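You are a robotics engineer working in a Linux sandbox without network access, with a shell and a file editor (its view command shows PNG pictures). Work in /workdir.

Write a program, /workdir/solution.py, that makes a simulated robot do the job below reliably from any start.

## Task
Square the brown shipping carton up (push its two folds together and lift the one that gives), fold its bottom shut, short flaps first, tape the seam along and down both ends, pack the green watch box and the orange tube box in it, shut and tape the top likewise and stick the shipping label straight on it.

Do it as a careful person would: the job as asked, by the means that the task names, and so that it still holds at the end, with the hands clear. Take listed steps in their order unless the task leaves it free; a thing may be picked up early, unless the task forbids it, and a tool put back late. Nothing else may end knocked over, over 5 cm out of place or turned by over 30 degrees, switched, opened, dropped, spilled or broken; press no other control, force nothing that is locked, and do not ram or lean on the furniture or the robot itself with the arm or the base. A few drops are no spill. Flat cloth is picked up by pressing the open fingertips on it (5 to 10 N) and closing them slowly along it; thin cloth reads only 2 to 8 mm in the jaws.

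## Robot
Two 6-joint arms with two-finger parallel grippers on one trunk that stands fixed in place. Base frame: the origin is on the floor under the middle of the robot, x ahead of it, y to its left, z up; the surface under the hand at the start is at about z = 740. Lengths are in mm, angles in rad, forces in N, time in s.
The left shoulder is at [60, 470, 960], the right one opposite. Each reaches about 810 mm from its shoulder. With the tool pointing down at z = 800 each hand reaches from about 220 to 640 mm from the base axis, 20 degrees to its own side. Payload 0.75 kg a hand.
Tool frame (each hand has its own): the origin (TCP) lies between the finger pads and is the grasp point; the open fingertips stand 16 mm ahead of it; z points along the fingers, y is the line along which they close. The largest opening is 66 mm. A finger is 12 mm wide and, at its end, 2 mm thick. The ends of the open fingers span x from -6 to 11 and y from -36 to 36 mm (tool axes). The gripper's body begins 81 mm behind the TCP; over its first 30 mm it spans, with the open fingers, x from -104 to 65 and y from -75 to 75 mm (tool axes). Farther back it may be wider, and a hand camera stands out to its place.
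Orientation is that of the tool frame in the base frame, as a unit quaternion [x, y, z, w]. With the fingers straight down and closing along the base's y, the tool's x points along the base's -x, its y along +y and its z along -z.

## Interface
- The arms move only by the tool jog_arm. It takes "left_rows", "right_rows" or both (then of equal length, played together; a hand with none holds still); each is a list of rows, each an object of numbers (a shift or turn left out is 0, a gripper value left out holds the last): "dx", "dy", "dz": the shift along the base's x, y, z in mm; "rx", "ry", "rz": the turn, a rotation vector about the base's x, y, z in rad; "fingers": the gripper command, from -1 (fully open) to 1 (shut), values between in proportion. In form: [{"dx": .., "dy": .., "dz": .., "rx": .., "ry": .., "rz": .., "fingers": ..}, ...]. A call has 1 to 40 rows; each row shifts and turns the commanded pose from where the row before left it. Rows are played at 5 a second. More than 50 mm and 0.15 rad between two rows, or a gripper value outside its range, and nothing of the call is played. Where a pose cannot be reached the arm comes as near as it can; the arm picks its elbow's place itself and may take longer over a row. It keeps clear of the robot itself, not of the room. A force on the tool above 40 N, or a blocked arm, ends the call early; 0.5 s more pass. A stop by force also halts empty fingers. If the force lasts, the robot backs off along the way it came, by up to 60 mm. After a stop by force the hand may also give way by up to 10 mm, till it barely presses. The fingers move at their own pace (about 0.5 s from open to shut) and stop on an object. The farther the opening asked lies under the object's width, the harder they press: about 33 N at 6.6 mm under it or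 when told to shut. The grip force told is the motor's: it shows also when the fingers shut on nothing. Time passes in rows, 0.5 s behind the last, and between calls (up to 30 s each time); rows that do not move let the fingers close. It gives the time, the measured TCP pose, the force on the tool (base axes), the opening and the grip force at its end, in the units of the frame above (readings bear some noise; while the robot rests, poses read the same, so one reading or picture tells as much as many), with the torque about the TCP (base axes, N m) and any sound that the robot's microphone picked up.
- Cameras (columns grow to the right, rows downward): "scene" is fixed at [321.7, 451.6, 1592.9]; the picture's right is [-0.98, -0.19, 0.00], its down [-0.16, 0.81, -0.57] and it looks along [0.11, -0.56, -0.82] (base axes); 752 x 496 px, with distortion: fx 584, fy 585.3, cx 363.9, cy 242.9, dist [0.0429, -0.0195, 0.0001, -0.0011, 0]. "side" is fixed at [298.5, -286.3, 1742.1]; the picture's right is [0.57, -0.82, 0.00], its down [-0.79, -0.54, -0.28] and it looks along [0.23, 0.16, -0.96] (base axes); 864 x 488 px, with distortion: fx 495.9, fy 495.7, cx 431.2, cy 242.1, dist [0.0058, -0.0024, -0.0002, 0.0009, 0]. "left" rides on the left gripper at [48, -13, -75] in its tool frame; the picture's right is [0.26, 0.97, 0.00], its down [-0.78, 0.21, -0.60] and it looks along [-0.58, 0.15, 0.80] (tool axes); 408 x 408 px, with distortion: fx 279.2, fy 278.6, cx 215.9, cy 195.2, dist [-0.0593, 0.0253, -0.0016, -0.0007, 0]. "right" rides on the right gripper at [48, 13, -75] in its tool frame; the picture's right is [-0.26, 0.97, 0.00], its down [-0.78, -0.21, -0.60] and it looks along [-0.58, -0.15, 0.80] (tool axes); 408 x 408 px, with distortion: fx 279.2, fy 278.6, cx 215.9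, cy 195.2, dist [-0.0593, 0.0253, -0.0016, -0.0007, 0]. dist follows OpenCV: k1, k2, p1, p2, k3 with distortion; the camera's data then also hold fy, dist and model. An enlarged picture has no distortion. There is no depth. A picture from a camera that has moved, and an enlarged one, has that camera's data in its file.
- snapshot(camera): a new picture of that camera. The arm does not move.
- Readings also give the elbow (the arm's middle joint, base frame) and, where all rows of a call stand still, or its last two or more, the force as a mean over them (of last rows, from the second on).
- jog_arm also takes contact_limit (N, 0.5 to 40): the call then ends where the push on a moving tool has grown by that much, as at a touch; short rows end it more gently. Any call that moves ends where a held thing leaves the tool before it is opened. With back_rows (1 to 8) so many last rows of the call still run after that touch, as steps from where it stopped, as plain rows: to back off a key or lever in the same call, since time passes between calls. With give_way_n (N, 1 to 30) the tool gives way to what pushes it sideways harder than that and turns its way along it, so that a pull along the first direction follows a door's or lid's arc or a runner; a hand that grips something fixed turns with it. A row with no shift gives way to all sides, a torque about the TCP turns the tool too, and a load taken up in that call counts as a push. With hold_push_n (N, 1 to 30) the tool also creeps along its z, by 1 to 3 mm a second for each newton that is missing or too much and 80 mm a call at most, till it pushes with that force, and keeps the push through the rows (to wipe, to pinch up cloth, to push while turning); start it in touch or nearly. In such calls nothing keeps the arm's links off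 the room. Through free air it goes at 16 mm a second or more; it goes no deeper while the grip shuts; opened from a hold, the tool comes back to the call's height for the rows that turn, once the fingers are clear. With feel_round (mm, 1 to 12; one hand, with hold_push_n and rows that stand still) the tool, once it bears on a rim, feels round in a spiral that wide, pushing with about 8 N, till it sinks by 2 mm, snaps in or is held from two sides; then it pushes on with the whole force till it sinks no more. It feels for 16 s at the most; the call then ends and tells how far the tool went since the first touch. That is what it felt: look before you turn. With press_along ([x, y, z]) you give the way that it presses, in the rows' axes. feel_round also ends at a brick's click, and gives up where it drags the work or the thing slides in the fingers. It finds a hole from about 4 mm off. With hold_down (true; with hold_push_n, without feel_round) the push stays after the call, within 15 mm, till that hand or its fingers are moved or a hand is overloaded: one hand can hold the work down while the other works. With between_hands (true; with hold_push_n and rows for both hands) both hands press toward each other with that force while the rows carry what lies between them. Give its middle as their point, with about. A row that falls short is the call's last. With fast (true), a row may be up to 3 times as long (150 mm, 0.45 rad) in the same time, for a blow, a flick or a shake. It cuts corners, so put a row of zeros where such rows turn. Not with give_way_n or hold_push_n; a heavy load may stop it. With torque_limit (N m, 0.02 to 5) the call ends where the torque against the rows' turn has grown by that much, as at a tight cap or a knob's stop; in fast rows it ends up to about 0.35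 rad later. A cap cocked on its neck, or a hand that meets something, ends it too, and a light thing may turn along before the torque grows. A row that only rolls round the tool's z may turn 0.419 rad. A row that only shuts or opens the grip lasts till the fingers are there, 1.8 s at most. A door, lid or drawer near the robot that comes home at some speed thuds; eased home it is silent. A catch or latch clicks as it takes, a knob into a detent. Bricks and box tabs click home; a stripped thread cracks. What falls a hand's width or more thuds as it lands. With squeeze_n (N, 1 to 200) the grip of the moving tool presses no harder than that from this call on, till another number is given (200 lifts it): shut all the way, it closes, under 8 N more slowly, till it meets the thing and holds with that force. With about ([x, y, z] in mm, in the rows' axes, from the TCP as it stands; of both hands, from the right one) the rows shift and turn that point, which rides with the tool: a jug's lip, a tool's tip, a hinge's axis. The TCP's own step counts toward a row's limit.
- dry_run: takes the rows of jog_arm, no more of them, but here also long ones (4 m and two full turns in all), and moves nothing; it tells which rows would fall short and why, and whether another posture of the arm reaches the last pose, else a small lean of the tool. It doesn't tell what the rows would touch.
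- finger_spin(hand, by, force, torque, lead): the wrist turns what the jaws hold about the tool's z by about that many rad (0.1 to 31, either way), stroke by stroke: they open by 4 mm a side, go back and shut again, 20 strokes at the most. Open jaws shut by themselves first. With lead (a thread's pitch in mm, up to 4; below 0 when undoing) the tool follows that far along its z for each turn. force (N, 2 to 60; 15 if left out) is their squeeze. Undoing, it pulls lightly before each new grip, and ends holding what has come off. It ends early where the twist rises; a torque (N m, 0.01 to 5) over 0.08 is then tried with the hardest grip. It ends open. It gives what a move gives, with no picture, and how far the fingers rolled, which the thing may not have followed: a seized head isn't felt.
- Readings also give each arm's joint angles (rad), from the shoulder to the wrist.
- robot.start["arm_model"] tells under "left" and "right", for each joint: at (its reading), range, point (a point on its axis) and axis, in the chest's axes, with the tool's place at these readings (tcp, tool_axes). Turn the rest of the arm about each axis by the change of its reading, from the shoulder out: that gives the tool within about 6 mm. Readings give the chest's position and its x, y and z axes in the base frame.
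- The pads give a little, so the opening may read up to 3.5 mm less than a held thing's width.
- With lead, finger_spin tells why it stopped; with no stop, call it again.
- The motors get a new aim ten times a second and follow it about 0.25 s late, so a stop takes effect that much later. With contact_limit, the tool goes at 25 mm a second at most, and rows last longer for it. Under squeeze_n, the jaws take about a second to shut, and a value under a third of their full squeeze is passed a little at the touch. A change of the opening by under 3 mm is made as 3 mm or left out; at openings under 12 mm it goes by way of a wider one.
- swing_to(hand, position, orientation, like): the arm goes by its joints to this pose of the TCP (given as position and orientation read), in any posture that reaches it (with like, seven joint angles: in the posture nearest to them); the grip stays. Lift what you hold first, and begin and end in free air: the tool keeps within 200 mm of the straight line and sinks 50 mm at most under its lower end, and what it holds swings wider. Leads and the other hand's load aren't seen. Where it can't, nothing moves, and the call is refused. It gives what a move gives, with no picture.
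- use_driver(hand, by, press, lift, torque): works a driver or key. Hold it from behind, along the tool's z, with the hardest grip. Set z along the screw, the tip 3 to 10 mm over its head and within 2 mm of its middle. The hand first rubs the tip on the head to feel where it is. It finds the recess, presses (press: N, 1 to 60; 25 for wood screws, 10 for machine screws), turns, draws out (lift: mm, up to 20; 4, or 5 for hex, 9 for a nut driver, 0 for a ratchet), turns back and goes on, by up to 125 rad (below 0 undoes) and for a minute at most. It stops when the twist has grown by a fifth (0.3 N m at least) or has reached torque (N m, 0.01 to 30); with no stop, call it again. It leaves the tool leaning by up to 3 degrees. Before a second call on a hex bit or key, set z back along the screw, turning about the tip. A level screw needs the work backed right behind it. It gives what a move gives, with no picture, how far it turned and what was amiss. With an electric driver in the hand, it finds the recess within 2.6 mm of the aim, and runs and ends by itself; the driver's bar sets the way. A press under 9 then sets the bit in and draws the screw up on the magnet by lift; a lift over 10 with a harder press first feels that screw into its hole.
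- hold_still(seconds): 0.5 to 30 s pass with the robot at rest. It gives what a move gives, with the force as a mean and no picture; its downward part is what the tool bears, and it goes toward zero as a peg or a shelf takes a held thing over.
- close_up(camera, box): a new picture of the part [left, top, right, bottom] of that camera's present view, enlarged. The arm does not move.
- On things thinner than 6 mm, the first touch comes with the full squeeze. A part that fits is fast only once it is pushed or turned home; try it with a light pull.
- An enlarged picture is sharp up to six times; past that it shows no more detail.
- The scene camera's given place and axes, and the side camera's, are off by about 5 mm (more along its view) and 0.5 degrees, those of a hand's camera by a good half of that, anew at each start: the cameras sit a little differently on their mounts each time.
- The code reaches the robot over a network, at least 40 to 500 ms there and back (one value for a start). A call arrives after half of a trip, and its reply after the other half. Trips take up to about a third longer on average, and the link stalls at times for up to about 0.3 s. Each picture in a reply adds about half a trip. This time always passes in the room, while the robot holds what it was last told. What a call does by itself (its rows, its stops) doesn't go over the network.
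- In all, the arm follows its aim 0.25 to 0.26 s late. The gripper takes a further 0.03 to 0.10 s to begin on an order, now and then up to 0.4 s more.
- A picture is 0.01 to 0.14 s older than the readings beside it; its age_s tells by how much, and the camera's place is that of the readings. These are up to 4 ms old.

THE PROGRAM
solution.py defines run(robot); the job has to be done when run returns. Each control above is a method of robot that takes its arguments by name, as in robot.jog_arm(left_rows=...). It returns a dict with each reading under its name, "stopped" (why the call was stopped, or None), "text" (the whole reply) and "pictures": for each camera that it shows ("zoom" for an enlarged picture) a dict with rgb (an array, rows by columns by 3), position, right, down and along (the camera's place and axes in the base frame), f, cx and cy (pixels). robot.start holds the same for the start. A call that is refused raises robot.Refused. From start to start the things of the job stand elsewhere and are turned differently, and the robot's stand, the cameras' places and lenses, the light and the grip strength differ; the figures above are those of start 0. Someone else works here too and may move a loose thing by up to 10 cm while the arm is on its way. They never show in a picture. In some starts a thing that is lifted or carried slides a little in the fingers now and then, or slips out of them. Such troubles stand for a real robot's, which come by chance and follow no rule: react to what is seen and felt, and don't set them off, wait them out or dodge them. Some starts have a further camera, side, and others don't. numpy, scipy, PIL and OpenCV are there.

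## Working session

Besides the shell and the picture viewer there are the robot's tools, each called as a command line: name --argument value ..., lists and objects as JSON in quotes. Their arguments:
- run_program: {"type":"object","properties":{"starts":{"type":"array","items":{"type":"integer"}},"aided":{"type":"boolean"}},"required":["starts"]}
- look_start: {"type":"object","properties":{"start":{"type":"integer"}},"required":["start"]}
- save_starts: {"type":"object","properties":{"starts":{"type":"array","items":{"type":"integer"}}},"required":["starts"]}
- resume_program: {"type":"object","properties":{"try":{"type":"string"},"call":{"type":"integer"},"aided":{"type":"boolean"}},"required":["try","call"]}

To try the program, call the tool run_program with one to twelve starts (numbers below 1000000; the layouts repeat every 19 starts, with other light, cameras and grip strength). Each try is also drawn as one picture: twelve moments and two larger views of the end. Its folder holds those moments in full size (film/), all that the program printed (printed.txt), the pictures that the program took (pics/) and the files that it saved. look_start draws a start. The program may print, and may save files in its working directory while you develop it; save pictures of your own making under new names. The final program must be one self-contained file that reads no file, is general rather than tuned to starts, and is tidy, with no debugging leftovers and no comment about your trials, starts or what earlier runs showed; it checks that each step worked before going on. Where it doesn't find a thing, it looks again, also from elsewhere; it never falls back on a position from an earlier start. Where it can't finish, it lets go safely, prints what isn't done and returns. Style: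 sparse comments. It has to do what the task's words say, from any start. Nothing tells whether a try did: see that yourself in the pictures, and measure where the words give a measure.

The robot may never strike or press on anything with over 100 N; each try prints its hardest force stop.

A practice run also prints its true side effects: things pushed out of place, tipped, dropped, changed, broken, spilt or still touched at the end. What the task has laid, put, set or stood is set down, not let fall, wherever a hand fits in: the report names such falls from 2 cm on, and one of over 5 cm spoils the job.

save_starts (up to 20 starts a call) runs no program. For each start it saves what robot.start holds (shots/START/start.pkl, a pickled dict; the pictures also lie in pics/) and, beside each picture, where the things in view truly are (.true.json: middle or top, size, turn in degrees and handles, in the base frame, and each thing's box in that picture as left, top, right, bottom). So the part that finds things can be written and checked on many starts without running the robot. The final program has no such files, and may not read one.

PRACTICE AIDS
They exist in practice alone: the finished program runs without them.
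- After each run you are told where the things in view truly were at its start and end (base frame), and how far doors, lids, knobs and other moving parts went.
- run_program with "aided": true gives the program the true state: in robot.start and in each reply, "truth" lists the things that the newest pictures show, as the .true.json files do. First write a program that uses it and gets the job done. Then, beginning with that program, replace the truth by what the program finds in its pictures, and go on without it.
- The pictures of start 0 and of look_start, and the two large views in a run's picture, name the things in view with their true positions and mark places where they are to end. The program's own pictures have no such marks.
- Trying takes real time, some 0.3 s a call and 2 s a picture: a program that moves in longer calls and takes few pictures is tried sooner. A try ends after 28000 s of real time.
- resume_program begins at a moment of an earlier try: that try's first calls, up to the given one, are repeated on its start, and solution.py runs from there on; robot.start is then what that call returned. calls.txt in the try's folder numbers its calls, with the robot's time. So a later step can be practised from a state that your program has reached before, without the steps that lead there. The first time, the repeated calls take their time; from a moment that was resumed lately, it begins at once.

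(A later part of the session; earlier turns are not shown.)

View /workdir/v/m0.png

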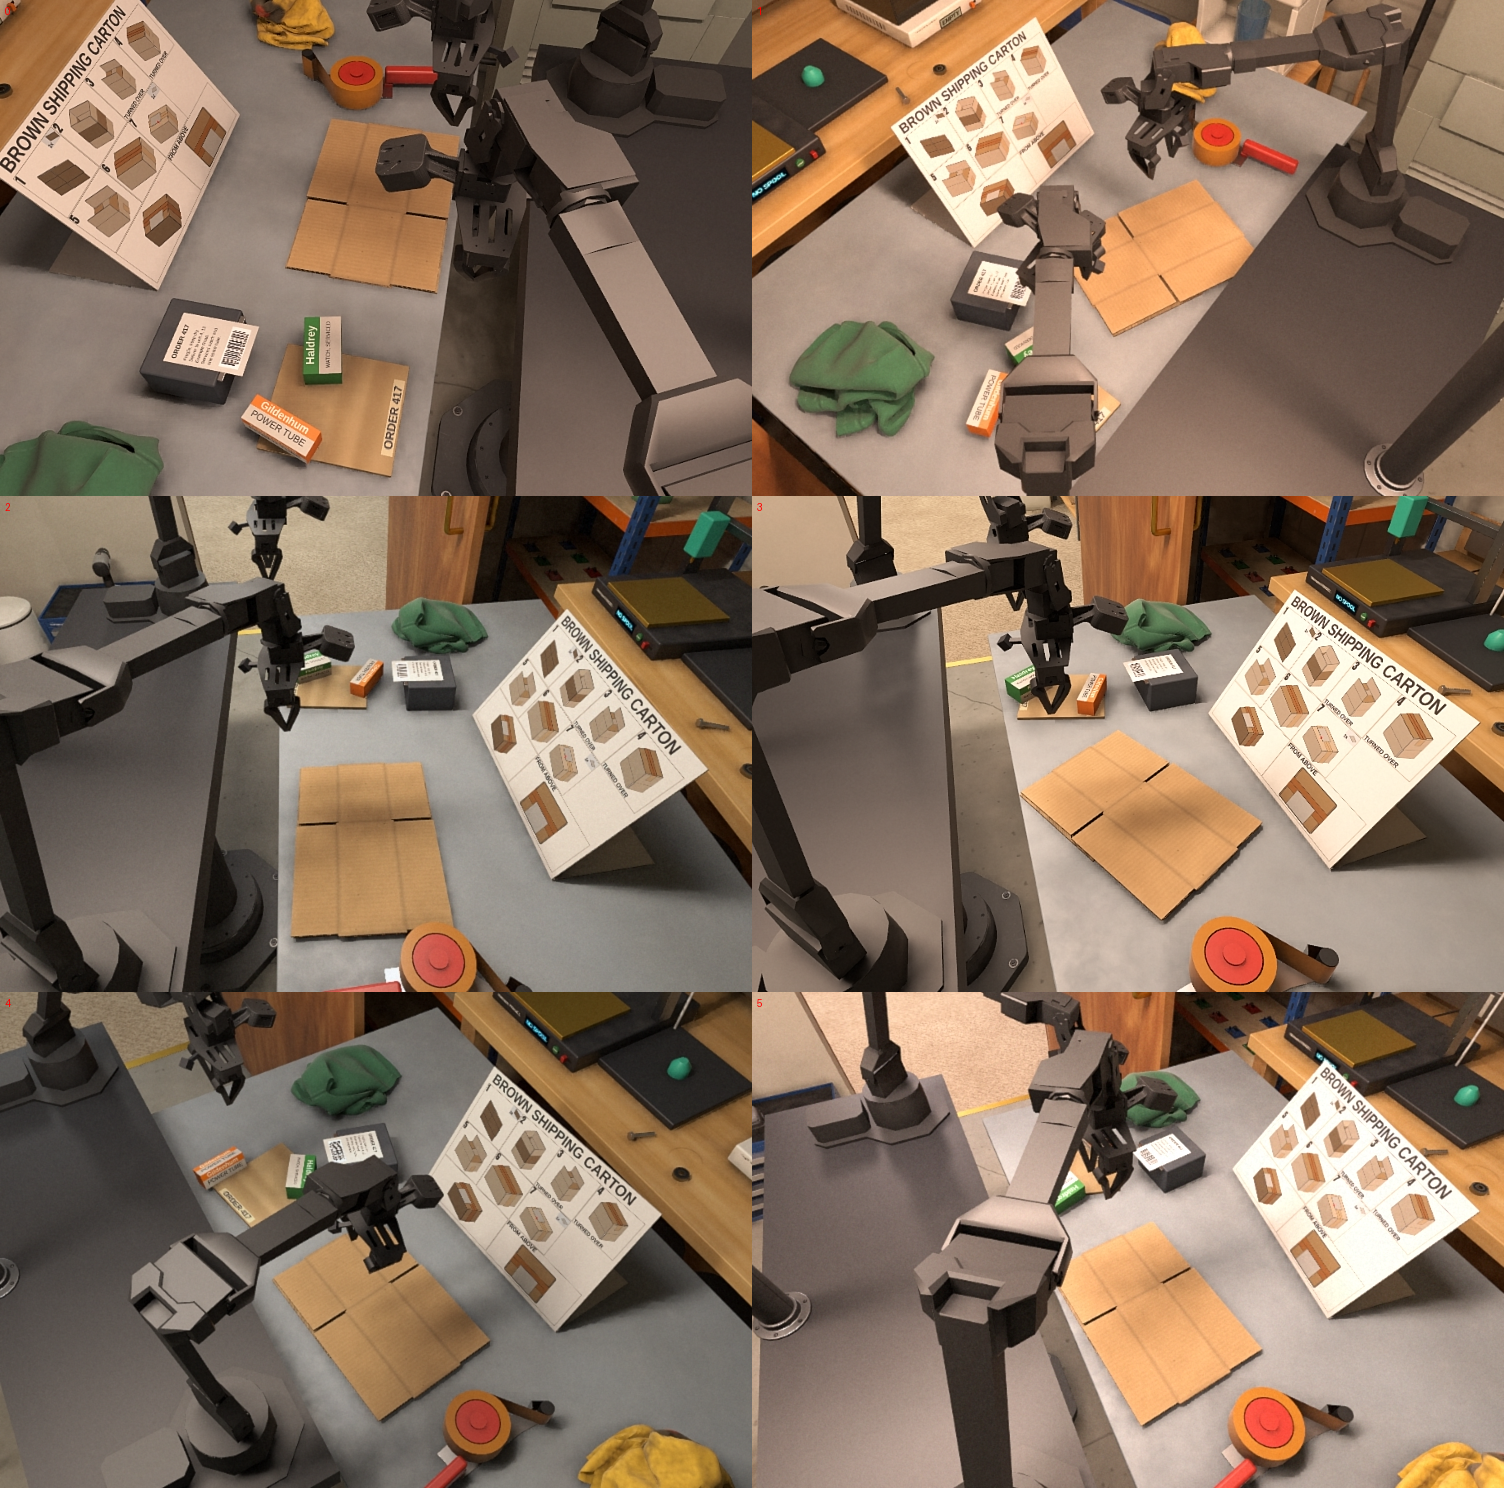

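View /workdir/v/m1.png

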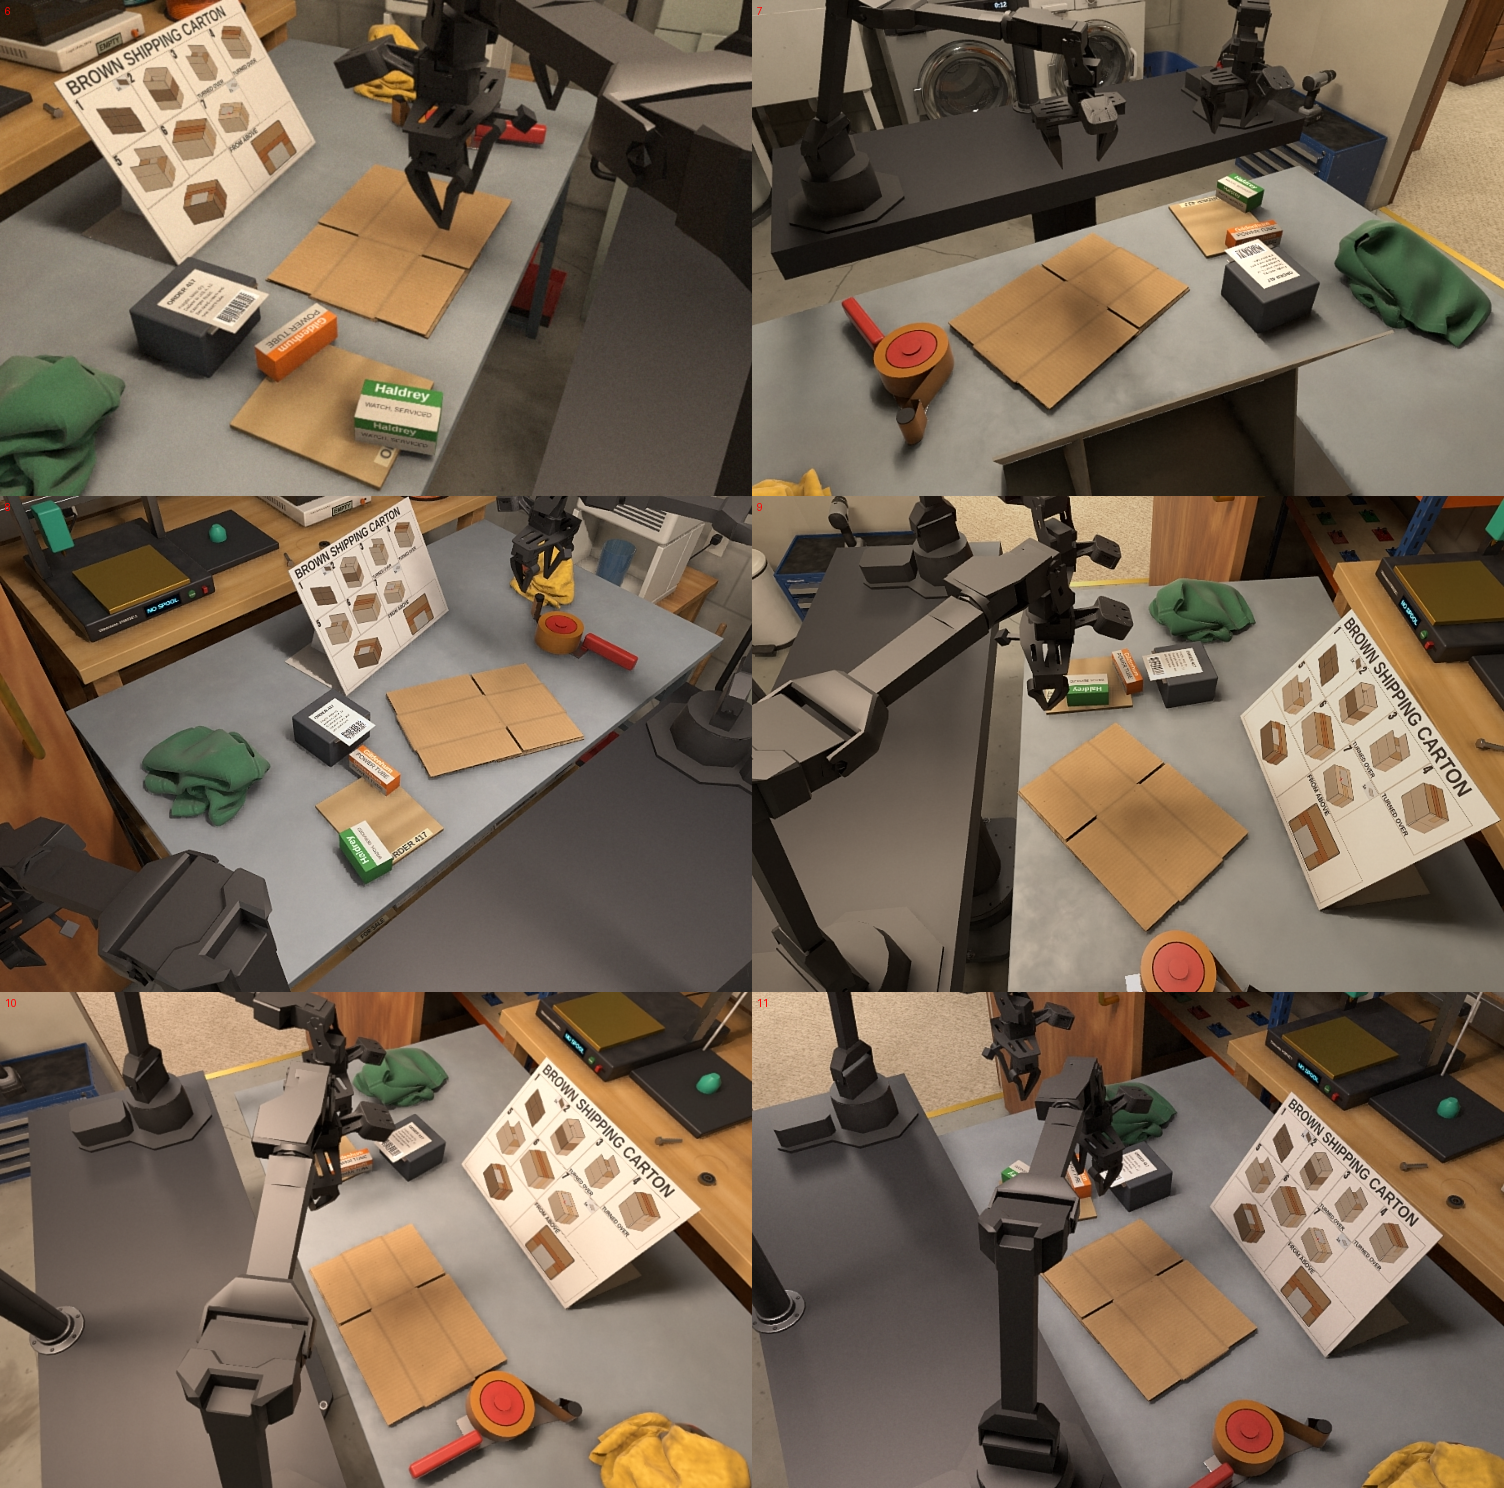

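View /workdir/v/m2.png

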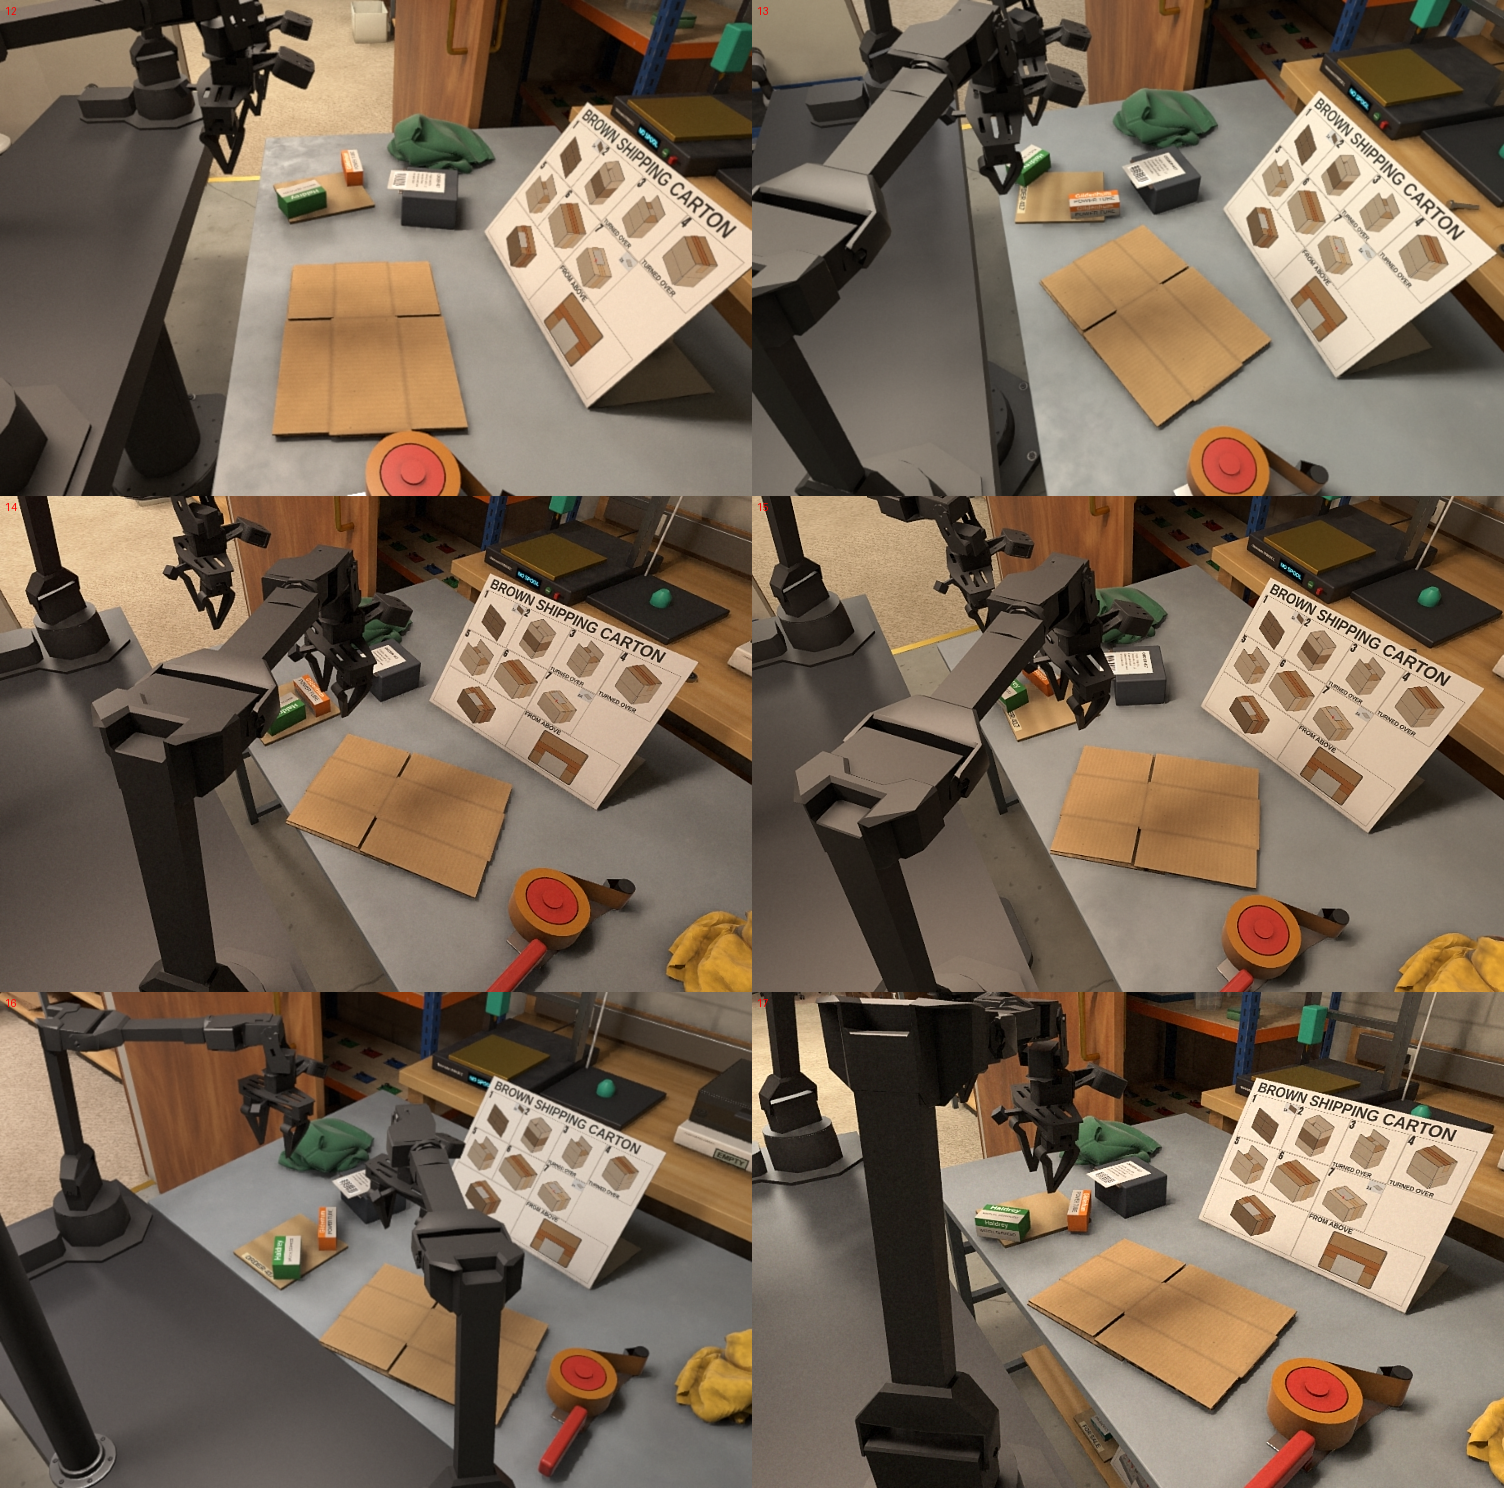

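```bash
cd /workdir; cat > solution.py <<'E'
def run(robot):
    for box in ([440,70,750,330],[490,110,620,200],[610,110,740,220],[450,160,590,270],[550,190,700,310],[480,340,690,495],[330,150,430,235],[260,230,560,430]):
        r=robot.close_up(camera='scene',box=box)
        print(r['text'], r['pictures']['zoom']['rgb'].shape)
    r=robot.snapshot(camera='side'); print(r['text'])
    print([m for m in dir(robot) if not m.startswith('_')])
E
```

```text
(no output)
```

run_program --starts '[17]' --aided true

```text
start 17: the program ran to its end; ended at 1 s after 9 calls; force stops 0; side effects: none; picture: runs/002_start17/film.png
truly, at the start (base frame, mm): brown shipping carton middle [445.0, -144.0, 742.0], turned -72.0 degrees; green watch box middle [343.0, 135.0, 770.0], turned -46.0 degrees; brown shipping carton inside top [401.0, -158.0, 818.0], turned -72.0 degrees; orange tube box middle [496.0, 104.0, 768.0], turned -124.0 degrees; shipping label middle [601.0, 123.0, 815.0], turned -88.0 degrees; brown shipping carton left bottom flap middle [353.0, -142.0, 748.0], turned to 0.0 degrees (shut 90.0, open 0.0); brown shipping carton front bottom flap middle [359.0, -172.0, 742.0], turned to 0.0 degrees (shut 90.0, open 0.0); brown shipping carton left wall middle [436.0, -115.0, 748.0], turned to 2.0 degrees (shut 90.0, open 0.0); brown shipping carton back bottom flap middle [405.0, -315.0, 751.0], turned to 0.0 degrees (shut 90.0, open 0.0); brown shipping carton left top flap middle [519.0, -88.0, 748.0], turned to 0.0 degrees (shut 90.0, open 0.0); brown shipping carton front top flap middle [532.0, -115.0, 742.0], turned to 0.0 degrees (shut 90.0, open 0.0); brown shipping carton back wall middle [492.0, -286.0, 751.0],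 turned to 178.0 degrees (shut 90.0, open 0.0); brown shipping carton right bottom flap middle [419.0, -342.0, 744.0], turned to -0.0 degrees (shut 90.0, open 0.0); brown shipping carton right wall middle [502.0, -315.0, 744.0], turned to 2.0 degrees (shut 90.0, open 0.0); order board middle [420.0, 170.0, 744.0], turned -90.0 degrees; brown shipping carton back top flap middle [579.0, -258.0, 751.0], turned to 0.0 degrees (shut 90.0, open 0.0)
truly, at the end (base frame, mm): brown shipping carton middle [445.0, -144.0, 742.0], turned -72.0 degrees; green watch box middle [343.0, 135.0, 770.0], turned -46.0 degrees; brown shipping carton inside top [401.0, -158.0, 818.0], turned -72.0 degrees; orange tube box middle [496.0, 104.0, 768.0], turned -124.0 degrees; shipping label middle [601.0, 123.0, 815.0], turned -88.0 degrees; brown shipping carton left bottom flap middle [353.0, -142.0, 748.0], turned to 0.0 degrees (shut 90.0, open 0.0); brown shipping carton front bottom flap middle [359.0, -172.0, 742.0], turned to 0.0 degrees (shut 90.0, open 0.0); brown shipping carton left wall middle [436.0, -115.0, 748.0], turned to 2.0 degrees (shut 90.0, open 0.0); brown shipping carton back bottom flap middle [405.0, -315.0, 751.0], turned to 0.0 degrees (shut 90.0, open 0.0); brown shipping carton left top flap middle [519.0, -88.0, 748.0], turned to 0.0 degrees (shut 90.0, open 0.0); brown shipping carton front top flap middle [532.0, -115.0, 742.0], turned to 0.0 degrees (shut 90.0, open 0.0); brown shipping carton back wall middle [492.0, -286.0, 751.0], turned to 178.0 degrees (shut 90.0, open 0.0); brown shipping carton right bottom flap middle [419.0, -342.0, 744.0], turned to -0.0 degrees (shut 90.0, open 0.0); brown shipping carton right wall middle [502.0, -315.0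, 744.0], turned to 2.0 degrees (shut 90.0, open 0.0); order board middle [420.0, 170.0, 744.0], turned -90.0 degrees; brown shipping carton back top flap middle [579.0, -258.0, 751.0], turned to 0.0 degrees (shut 90.0, open 0.0)
truly, parts that move: brown shipping carton left bottom flap turns from 90 (shut) to 0 (open) degrees: 0 at the start, 0 to 0 on the way, 0 at the end; brown shipping carton front bottom flap turns from 90 (shut) to 0 (open) degrees: 0 at the start, 0 to 0 on the way, 0 at the end; brown shipping carton left wall turns from 90 (shut) to 0 (open) degrees: 2 at the start, 2 to 2 on the way, 2 at the end; brown shipping carton back bottom flap turns from 90 (shut) to 0 (open) degrees: 0 at the start, 0 to 0 on the way, 0 at the end; brown shipping carton left top flap turns from 90 (shut) to 0 (open) degrees: 0 at the start, 0 to 0 on the way, 0 at the end; brown shipping carton front top flap turns from 90 (shut) to 0 (open) degrees: 0 at the start, 0 to 0 on the way, 0 at the end; brown shipping carton back wall turns from 90 (shut) to 0 (open) degrees: 178 at the start, 178 to 178 on the way, 178 at the end; brown shipping carton right bottom flap turns from 90 (shut) to 0 (open) degrees: -0 at the start, -0 to -0 on the way, -0 at the end
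1.92 times; it has an f, cx and cy of its own (497, 752, 3)
5.55 times; it has an f, cx and cy of its own (497, 752, 3)
4.56 times; it has an f, cx and cy of its own (497, 752, 3)
4.53 times; it has an f, cx and cy of its own (497, 752, 3)
4.17 times; it has an f, cx and cy of its own (497, 752, 3)
3.24 times; it has an f, cx and cy of its own (497, 752, 3)
5.87 times; it has an f, cx and cy of its own (497, 752, 3)
2.50 times; it has an f, cx and cy of its own (497, 752, 3)
taken
['Refused', 'start']
```

```bash
cd /workdir; ls -R runs | head -80; cat runs/002_start17/calls.txt; python3 -c "
from PIL import Image
import glob
fs=sorted(glob.glob('runs/002_start17/pics/*zoom.png'))
im=Image.new('RGB',(752*2,497*2))
for k,f in enumerate(fs[1:5]): im.paste(Image.open(f),((k%2)*752,(k//2)*497))
im.save('v/a.png')
im=Image.new('RGB',(752*2,497*2))
for k,f in enumerate([fs[0]]+fs[5:8]): im.paste(Image.open(f),((k%2)*752,(k//2)*497))
im.save('v/b.png')
"
```

```text
runs:
002_start17

runs/002_start17:
calls.txt
film
film.png
pics
printed.txt
solution.py

runs/002_start17/film:
00_0s.png
01_0s.png
02_0s.png
03_0s.png
04_0s.png
05_0s.png
06_1s.png
07_1s.png
08_1s.png
09_1s.png
10_1s.png
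11_1s.png

runs/002_start17/pics:
000_left.json
000_left.png
000_right.json
000_right.png
000_scene.json
000_scene.png
000_side.json
000_side.png
001_zoom.json
001_zoom.png
002_zoom.json
002_zoom.png
003_zoom.json
003_zoom.png
004_zoom.json
004_zoom.png
005_zoom.json
005_zoom.png
006_zoom.json
006_zoom.png
007_zoom.json
007_zoom.png
008_zoom.json
008_zoom.png
009_side.json
009_side.png
1 0.1 s close_up
2 0.2 s close_up
3 0.3 s close_up
4 0.5 s close_up
5 0.6 s close_up
6 0.8 s close_up
7 0.9 s close_up
8 1.0 s close_up
9 1.1 s snapshot
```

View /workdir/v/a.png

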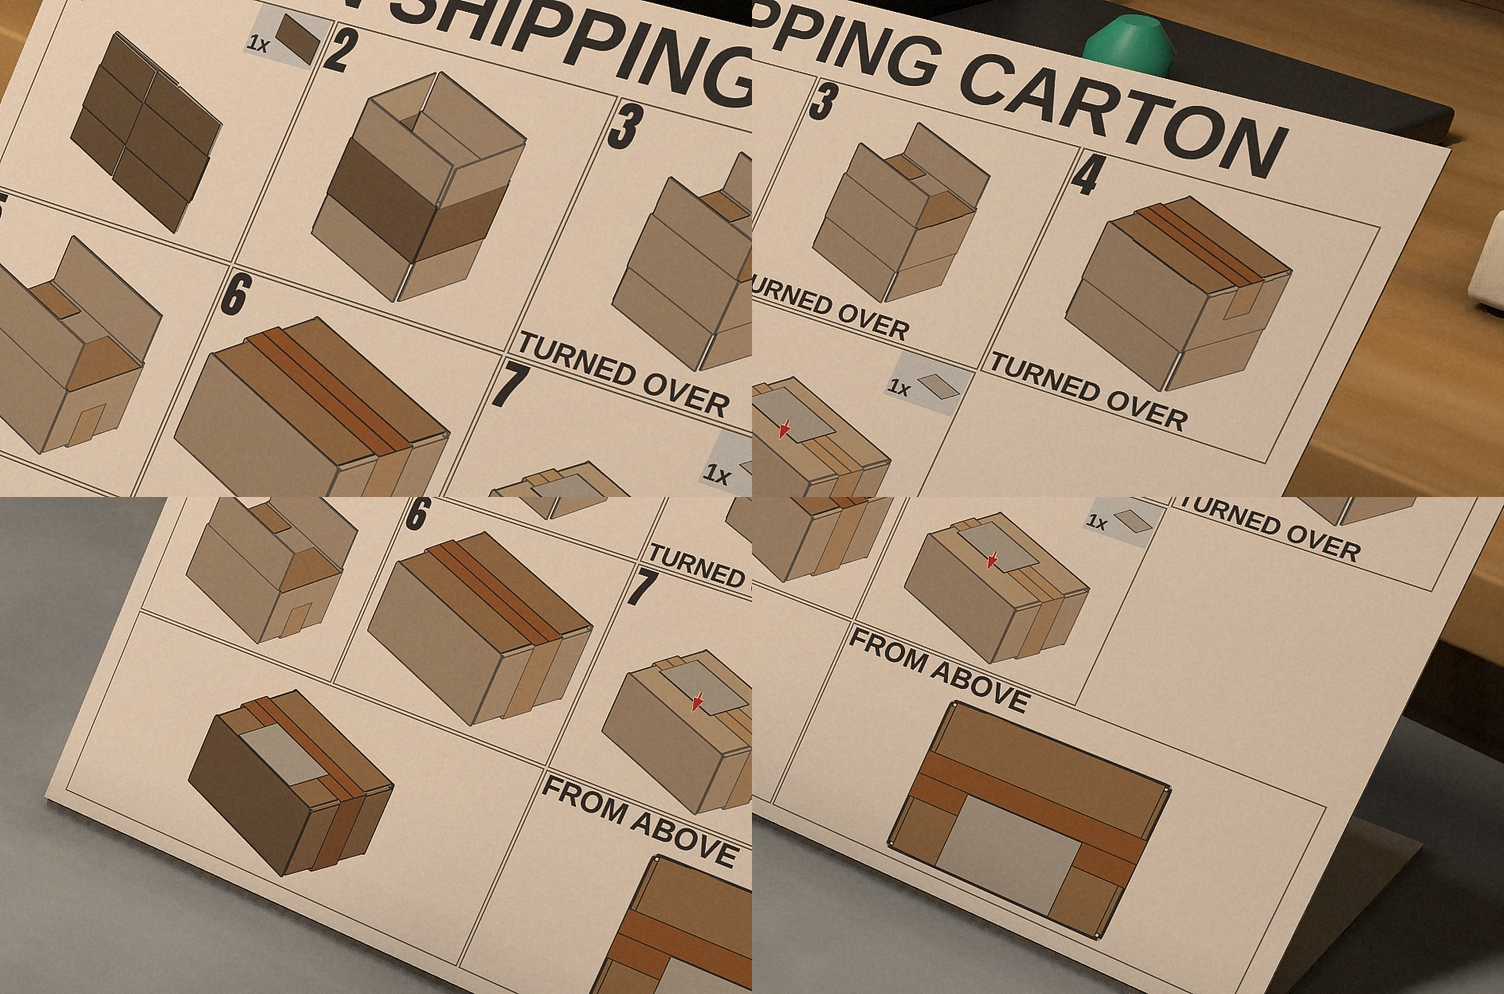

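View /workdir/v/b.png

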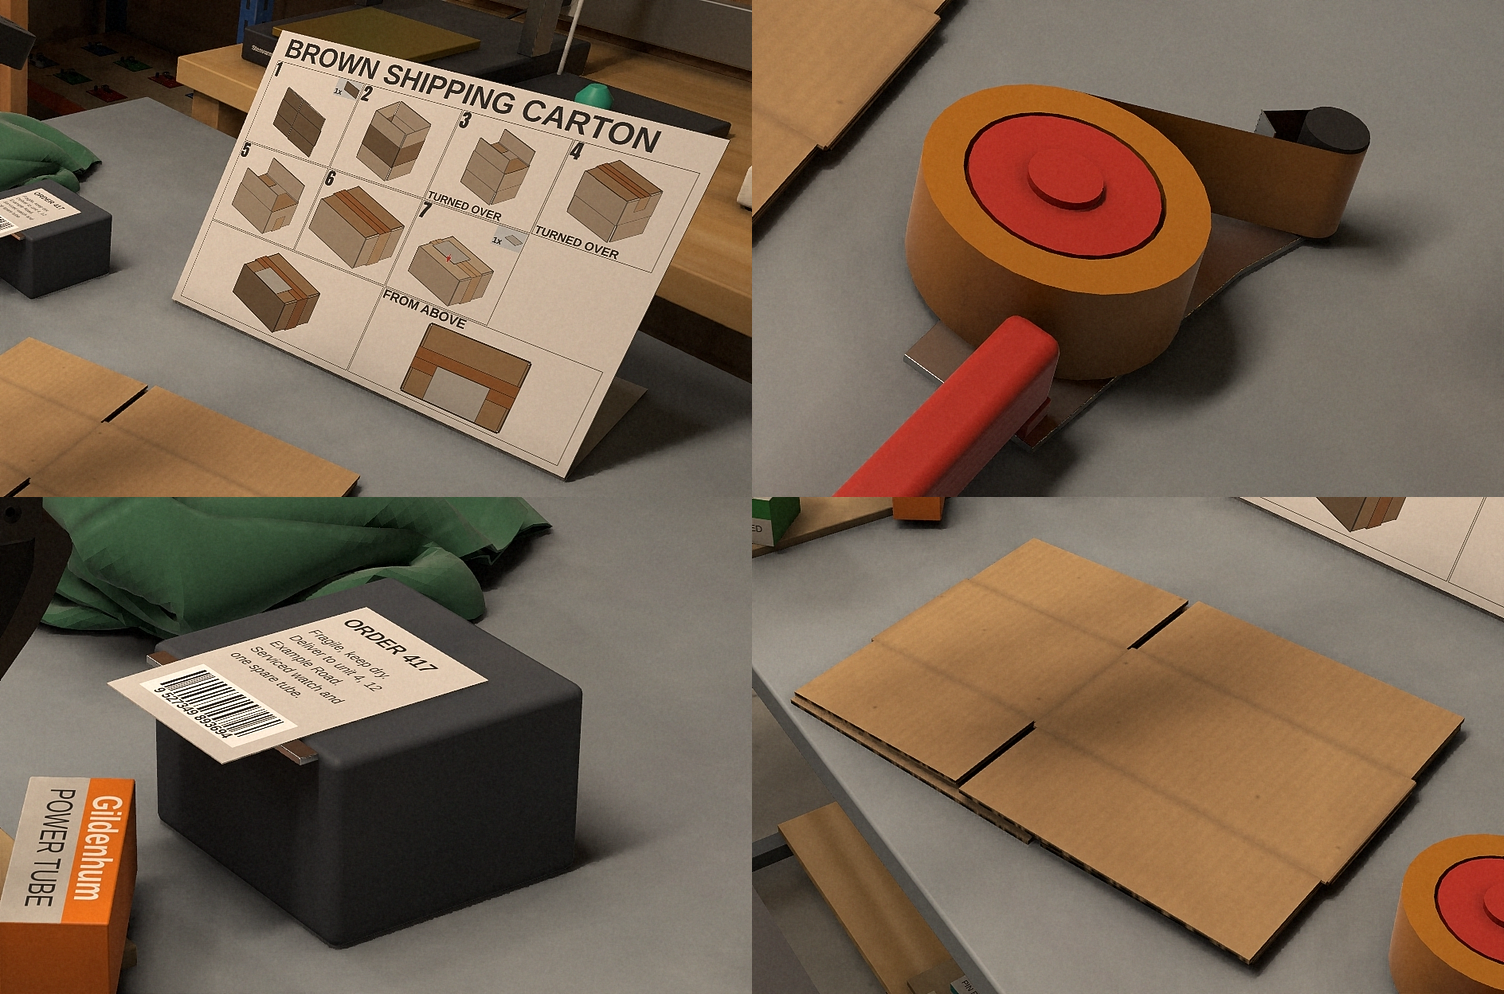

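```bash
cd /workdir; mkdir -p dev; cat > dev/base.py <<'E'
import math
import time
import numpy as np
import cv2
from scipy.spatial.transform import Rotation as Rot
from scipy.optimize import least_squares

TABLE = 740.0
UP = np.array([0.0, 0.0, 1.0])


def vec(*a):
    return np.array(a, float)


def unit(v):
    v = np.asarray(v, float)
    return v / np.linalg.norm(v)


def rotv(v):
    return cv2.Rodrigues(np.asarray(v, float))[0]


def logr(R):
    return Rot.from_matrix(R).as_rotvec()


def rotz(a):
    return rotv([0, 0, a])


def tool_frame(z, y):
    z = unit(z)
    y = unit(np.asarray(y, float) - z * np.dot(y, z))
    return np.column_stack([np.cross(y, z), y, z])


class Kin:
    def __init__(self, model, chest, axes):
        keep = [i for i, a in enumerate(model['axis']) if np.linalg.norm(a) > 0.5]
        A = np.array(axes, float).T
        self.keep = keep
        self.at = np.array(model['at'])[keep]
        self.range = np.array(model['range'])[keep]
        self.point = np.array(model['point'])[keep] @ A.T + chest
        self.axis = np.array([unit(model['axis'][i]) for i in keep]) @ A.T
        self.tcp = A @ model['tcp'] + chest
        t = A @ np.array(model['tool_axes']).T
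        self.tool = tool_frame(t[:, 2], t[:, 1])

    def chain(self, q):
        R, t = np.eye(3), np.zeros(3)
        pts, axs = np.zeros((6, 3)), np.zeros((6, 3))
        for i in range(6):
            pts[i], axs[i] = R @ self.point[i] + t, R @ self.axis[i]
            J = rotv(self.axis[i] * (q[i] - self.at[i]))
            t = t + R @ (self.point[i] - J @ self.point[i])
            R = R @ J
        return R @ self.tcp + t, R @ self.tool, pts, axs

    def ik(self, p, R, q):
        q = np.array(q, float)
        for _ in range(40):
            p0, R0, pts, axs = self.chain(q)
            e = np.r_[p - p0, 200 * cv2.Rodrigues(R @ R0.T)[0].ravel()]
            if np.linalg.norm(e) < 0.2:
                break
            J = np.hstack([np.cross(axs, p0 - pts), 200 * axs]).T
            d = J.T @ np.linalg.solve(J @ J.T + 100 * np.eye(6), e)
            q = np.clip(q + d * min(1, 0.4 / max(abs(d).max(), 1e-9)), self.range[:, 0], self.range[:, 1])
        return q, np.linalg.norm(e)


class Cam:
    def __init__(self, pic):
        self.rgb = pic.get('rgb')
        self.pos = np.array(pic['position'], float)
        R = np.column_stack([pic['right'], pic['down'], pic['along']])
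        u, _, v = np.linalg.svd(R)
        self.R = u @ v
        self.K = np.array([[pic['f'], 0, pic['cx']], [0, pic.get('fy', pic['f']), pic['cy']], [0, 0, 1.0]])
        self.dist = np.array(pic.get('dist', np.zeros(5)), float)

    def project(self, P):
        P = np.asarray(P, float)
        c = (P - self.pos) @ self.R
        z = np.maximum(c[..., 2], 1e-3)
        x, y = np.clip(c[..., 0] / z, -3, 3), np.clip(c[..., 1] / z, -3, 3)
        k1, k2, p1, p2, k3 = self.dist
        r2 = np.minimum(x * x + y * y, 1.5)
        s = 1 + r2 * (k1 + r2 * (k2 + r2 * k3))
        u = x * s + 2 * p1 * x * y + p2 * (r2 + 2 * x * x)
        v = y * s + p1 * (r2 + 2 * y * y) + 2 * p2 * x * y
        return np.stack([u * self.K[0, 0] + self.K[0, 2], v * self.K[1, 1] + self.K[1, 2]], -1)

    def rays(self, uv):
        uv = np.asarray(uv, float)
        n = cv2.undistortPoints(uv.reshape(-1, 1, 2), self.K, self.dist).reshape(-1, 2)
        d = np.c_[n, np.ones(len(n))] @ self.R.T
        return (d / np.linalg.norm(d, axis=1, keepdims=True)).reshape(uv.shape[:-1] + (3,))

    def on_level(self, uv, z):
        d = self.rays(uv)
        return self.pos + d * ((z - self.pos[2]) / d[..., 2])[..., None]
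E
cat > dev/exp_lib.py <<'E'

np.set_printoptions(precision=1, suppress=True, linewidth=200)
HANDS = ('left', 'right')


class Bot:
    def __init__(self, robot):
        self.r = robot
        self.last = robot.start
        self.truth = {}
        self.note(robot.start)

    def note(self, r):
        if 'left_position' in r:
            self.last = r
        for t in (r.get('truth') or []):
            self.truth[t['name'].replace('brown shipping ', '')] = t
        return r

    def pose(self, h):
        return np.array(self.last[h + '_position'], float), Rot.from_quat(self.last[h + '_orientation']).as_matrix()

    def show(self, h, tag=''):
        p, R = self.pose(h)
        L = self.last
        print(tag, h, 't=%.1f' % L['time_s'], p, 'z', (R[:, 2]*100).round(), 'y', (R[:, 1]*100).round(), 'F', np.array(L[h + '_force']), 'op', L[h + '_opening'], L[h + '_grip_force'], L['stopped'] or '')

    def rows(self, h, way, step, turn, n=None):
        p, R = self.pose(h)
        out = []
        for p1, R1 in way:
            p1 = p if p1 is None else np.asarray(p1, float)
            R1 = R if R1 is None else R1
            w = logr(R1 @ R.T)
            k = n or max(1, int(np.ceil(max(np.linalg.norm(p1 - p) / step, np.linalg.norm(w) / turn))))
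            out += [np.r_[p1 - p, w] / k] * k
            p, R = p1, R1
        return out

    def play(self, rows, grip=None, **kw):
        n = max(len(v) for v in rows.values())
        for i in range(0, n, 40):
            a = {}
            for h, v in rows.items():
                v = list(v) + [np.zeros(6)] * (n - len(v))
                a[h + '_rows'] = [dict(zip(('dx', 'dy', 'dz', 'rx', 'ry', 'rz'), map(float, x))) for x in v[i:i + 40]]
                if grip and h in grip:
                    for x in a[h + '_rows']:
                        x['fingers'] = float(grip[h])
            r = self.note(self.r.jog_arm(**a, **kw))
            if r['stopped']:
                print('STOPPED', r['stopped'])
                break
        return r

    def go(self, h, p=None, R=None, step=35, turn=0.13, grip=None, fix=0, **kw):
        r = self.play({h: self.rows(h, [(p, R)], step, turn)}, None if grip is None else {h: grip}, **kw)
        for _ in range(fix):
            r = self.play({h: self.rows(h, [(p, R)], step, turn)})
        return r

    def snap(self, c):
        return Cam(self.note(self.r.snapshot(camera=c))['pictures'][c])

    def zoom(self, c, P, half):
        pic = self.last['pictures'].get(c) if c in HANDS else self.r.start['pictures'].get(c)
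        cam = Cam(pic) if pic else self.snap(c)
        u, v = cam.project(P)
        s = half * cam.K[0, 0] / np.linalg.norm(np.asarray(P) - cam.pos)
        H, W = cam.rgb.shape[:2]
        box = [max(0, u - s * W / H), max(0, v - s), min(W, u + s * W / H), min(H, v + s)]
        return Cam(self.note(self.r.close_up(camera=c, box=[int(b) for b in box]))['pictures']['zoom'])


DOWN = tool_frame([0, 0, -1], [0, 1, 0])
E
cat > dev/mk.sh <<'E'
#!/bin/bash
cd /workdir; cat dev/base.py dev/exp_lib.py dev/exp.py > solution.py
E
chmod +x dev/mk.sh
cat > dev/exp.py <<'E'
def run(robot):
    b=Bot(robot)
    print(list(b.truth))
    b.show('right')
    r=b.go('right',vec(340,-520,960),DOWN); b.show('right'); print(r['text']); print(list(r), list(r['pictures']))
    for k in range(3):
        b.go('right',vec(340,-520,960),DOWN); b.show('right')
    for k in range(2):
        b.play({'right':[np.zeros(6)]}); b.show('right','zero')
    for k in range(5):
        b.play({'right':[vec(2,0,0,0,0,0)]}); b.show('right','+2x')
    for k in range(5):
        b.play({'right':[vec(0,0,2,0,0,0)]}); b.show('right','+2z')
    for k in range(5):
        b.play({'right':[vec(0,0,-2,0,0,0)]}); b.show('right','-2z')
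    b.snap('right'); b.snap('side')
    print(b.truth.get('red tape gun'))
    g=np.array(b.truth['red tape gun']['centre']) if 'red tape gun' in b.truth else vec(440,-530,769)
    b.zoom('side',g,130)
    b.zoom('side',g+vec(100,-20,0),60)
    b.snap('right'); b.zoom('right',g+vec(100,-20,0),80)
    b.go('right',vec(450,-500,900),DOWN,fix=1); b.show('right')
    b.snap('right'); b.zoom('right',g+vec(120,-30,0),60)
    b.go('right',vec(430,-400,860),tool_frame([0.3,-0.6,-0.7],[1,1,0]),fix=1); b.show('right')
    b.snap('right'); b.zoom('right',g+vec(120,-30,0),70)
E
dev/mk.sh
```

```text
(no output)
```

run_program --starts '[0]' --aided true

```text
start 0: the program ran to its end; ended at 30 s after 38 calls; force stops 0; side effects: none; picture: runs/003_start0/film.png
truly, at the start (base frame, mm): brown shipping carton middle [430.0, -148.0, 742.0], turned -90.0 degrees; green watch box middle [455.0, 100.0, 770.0], turned -77.0 degrees; brown shipping carton inside top [383.0, -148.0, 818.0], turned -90.0 degrees; orange tube box middle [483.0, 223.0, 768.0], turned 162.0 degrees; shipping label middle [604.0, 140.0, 815.0], turned -90.0 degrees; brown shipping carton left bottom flap middle [343.0, -118.0, 748.0], turned to 0.0 degrees (shut 90.0, open 0.0); brown shipping carton front bottom flap middle [339.0, -148.0, 742.0], turned to 0.0 degrees (shut 90.0, open 0.0); brown shipping carton left wall middle [430.0, -118.0, 748.0], turned to 2.0 degrees (shut 90.0, open 0.0); brown shipping carton back bottom flap middle [340.0, -298.0, 751.0], turned to 0.0 degrees (shut 90.0, open 0.0); order board middle [420.0, 170.0, 744.0], turned -90.0 degrees; brown shipping carton back wall middle [431.0, -298.0, 751.0], turned to 178.0 degrees (shut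 90.0, open 0.0); brown shipping carton left top flap middle [517.0, -117.0, 748.0], turned to 0.0 degrees (shut 90.0, open 0.0); brown shipping carton front top flap middle [522.0, -147.0, 742.0], turned to 0.0 degrees (shut 90.0, open 0.0); brown shipping carton back top flap middle [523.0, -297.0, 751.0], turned to 0.0 degrees (shut 90.0, open 0.0)
truly, at the end (base frame, mm): brown shipping carton middle [430.0, -148.0, 742.0], turned -90.0 degrees; green watch box middle [455.0, 100.0, 770.0], turned -77.0 degrees; brown shipping carton inside top [383.0, -148.0, 818.0], turned -90.0 degrees; orange tube box middle [483.0, 223.0, 768.0], turned 162.0 degrees; shipping label middle [604.0, 140.0, 815.0], turned -90.0 degrees; brown shipping carton back wall middle [431.0, -298.0, 751.0], turned to 178.0 degrees (shut 90.0, open 0.0); red tape gun middle [495.0, -510.0, 769.0], turned 10.0 degrees; brown shipping carton back bottom flap middle [340.0, -298.0, 751.0], turned to 0.0 degrees (shut 90.0, open 0.0); brown shipping carton back top flap middle [523.0, -297.0, 751.0], turned to 0.0 degrees (shut 90.0, open 0.0); brown shipping carton front bottom flap middle [339.0, -148.0, 742.0], turned to 0.0 degrees (shut 90.0, open 0.0); brown shipping carton front top flap middle [522.0, -147.0, 742.0], turned to 0.0 degrees (shut 90.0, open 0.0); brown shipping carton left wall middle [430.0, -118.0, 748.0], turned to 2.0 degrees (shut 90.0, open 0.0); brown shipping carton left bottom flap middle [343.0, -118.0, 748.0], turned to 0.0 degrees (shut 90.0, open 0.0); brown shipping carton left top flap middle [517.0, -117.0, 748.0], turned to 0.0 degrees (shut 90.0, open 0.0); order board middle [420.0, 170.0, 744.0], turned -90.0 degrees; yellow t-shirt middle [734.0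, -700.0, 775.0], its own corners (two of the hem, then the upper outer ends) [[653.0, -695.0, 742.0], [729.0, -677.0, 741.0], [750.0, -798.0, 741.0], [673.0, -627.0, 743.0]], the middle of its top edge [826.0, -753.0, 742.0], 17% lying open
truly, parts that move: brown shipping carton left bottom flap turns from 90 (shut) to 0 (open) degrees: 0 at the start, 0 to 0 on the way, 0 at the end; brown shipping carton front bottom flap turns from 90 (shut) to 0 (open) degrees: 0 at the start, 0 to 0 on the way, 0 at the end; brown shipping carton left wall turns from 90 (shut) to 0 (open) degrees: 2 at the start, 2 to 2 on the way, 2 at the end; brown shipping carton back bottom flap turns from 90 (shut) to 0 (open) degrees: 0 at the start, 0 to 0 on the way, 0 at the end; brown shipping carton back wall turns from 90 (shut) to 0 (open) degrees: 178 at the start, 178 to 178 on the way, 178 at the end; brown shipping carton left top flap turns from 90 (shut) to 0 (open) degrees: 0 at the start, 0 to 0 on the way, 0 at the end; brown shipping carton front top flap turns from 90 (shut) to 0 (open) degrees: 0 at the start, 0 to 0 on the way, 0 at the end; brown shipping carton back top flap turns from 90 (shut) to 0 (open) degrees: 0 at the start, 0 to 0 on the way, 0 at the end
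0.3] z [   0.   -0. -100.] y [  0. 100.   0.] F [-0.3 -0.6  1.6] op 65.9 0.0 
 right t=5.7 [ 340.3 -520.1  959.3] z [  -0.   -0. -100.] y [ -0. 100.   0.] F [-0.3 -0.1  0.4] op 65.9 0.1 
zero right t=6.6 [ 340.2 -520.1  959.2] z [  -0.   -0. -100.] y [ -0. 100.   0.] F [-0.8  0.   1.2] op 65.9 0.0 
zero right t=7.5 [ 340.1 -520.1  959.1] z [  -0.   -0. -100.] y [ -0. 100.   0.] F [-0.8  0.1  0.9] op 65.9 0.0 
+2x right t=8.3 [ 340.  -520.1  958. ] z [  -1.   -0. -100.] y [ -0. 100.   0.] F [-2.1 -0.5 -1.2] op 65.9 0.0 
+2x right t=9.2 [ 340.4 -519.1  957. ] z [  -1.    0. -100.] y [ -0. 100.   0.] F [-3.1  0.3 -1.8] op 65.9 0.0 
+2x right t=10.1 [ 341.3 -519.3  957.7] z [  -1.    0. -100.] y [ -0. 100.   0.] F [-3.5  0.1 -1.1] op 65.9 0.1 
+2x right t=11.0 [ 343.9 -518.8  957.3] z [  -1.    0. -100.] y [ -0. 100.   0.] F [-3.7  0.7 -0.4] op 65.9 0.0 
+2x right t=11.9 [ 346.  -519.1  957.5] z [  -1.    0. -100.] y [ -0. 100.   0.] F [-2.5  0.7 -1.2] op 65.9 0.1 
+2z right t=12.8 [ 346.9 -519.   958.9] z [  -1.    0. -100.] y [ -0. 100.   0.] F [-3.7  0.8 -1.4] op 65.9 0.1 
+2z right t=13.7 [ 346.5 -519.1  960.4] z [  -2.    0. -100.] y [ -0. 100.   0.] F [-2.   0.7 -1.2] op 65.9 0.0 
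+2z right t=14.5 [ 347.  -518.1  961. ] z [  -2.    0. -100.] y [ -0. 100.   0.] F [-2.6  0.6 -2.6] op 65.9 0.1 
+2z right t=15.4 [ 346.8 -518.2  962.6] z [  -2.    0. -100.] y [ -0. 100.   0.] F [-1.  -0.4 -1.7] op 65.9 0.1 
+2z right t=16.3 [ 346.3 -518.   963.2] z [  -2.    0. -100.] y [ -0. 100.   0.] F [ 0.2  0.3 -2.8] op 65.9 0.0 
-2z right t=17.2 [ 346.6 -518.1  963.4] z [  -2.    0. -100.] y [ -0. 100.   0.] F [-1.6 -0.5 -0.3] op 65.9 0.1 
-2z right t=18.1 [ 348.2 -518.1  963.4] z [  -2.    0. -100.] y [ -0. 100.   0.] F [ 0.  -0.8 -0.7] op 65.9 0.1 
-2z right t=18.9 [ 349.2 -518.3  963.4] z [  -1.    0. -100.] y [ -0. 100.   0.] F [ 1.4 -0.6  1.4] op 65.9 0.0 
-2z right t=19.8 [ 349.9 -518.7  962.4] z [  -1.   -0. -100.] y [ -0. 100.   0.] F [1.1 0.3 1.1] op 65.9 0.1 
-2z right t=20.7 [ 349.6 -518.7  960.7] z [  -0.   -0. -100.] y [ -0. 100.   0.] F [-0.1 -0.1  2.1] op 65.9 0.0 
{'name': 'red tape gun', 'centre': [495.0, -510.0, 769.0], 'size': [307.0, 125.0, 58.0], 'yaw': 10.0, 'tilt': 0, 'foot_top_z': [740.0, 798.0], 'handles': [[406.0, -543.0, 769.0]]}
 right t=25.0 [ 452.3 -500.3  900.8] z [   0.    0. -100.] y [ -0. 100.  -0.] F [-3.3  1.1 -0.4] op 65.9 0.0 
 right t=29.1 [ 431.2 -401.6  859.9] z [ 31. -63. -71.] y [ 79.  59. -17.] F [ 0.9 -0.2 -0.5] op 65.9 0.1
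```

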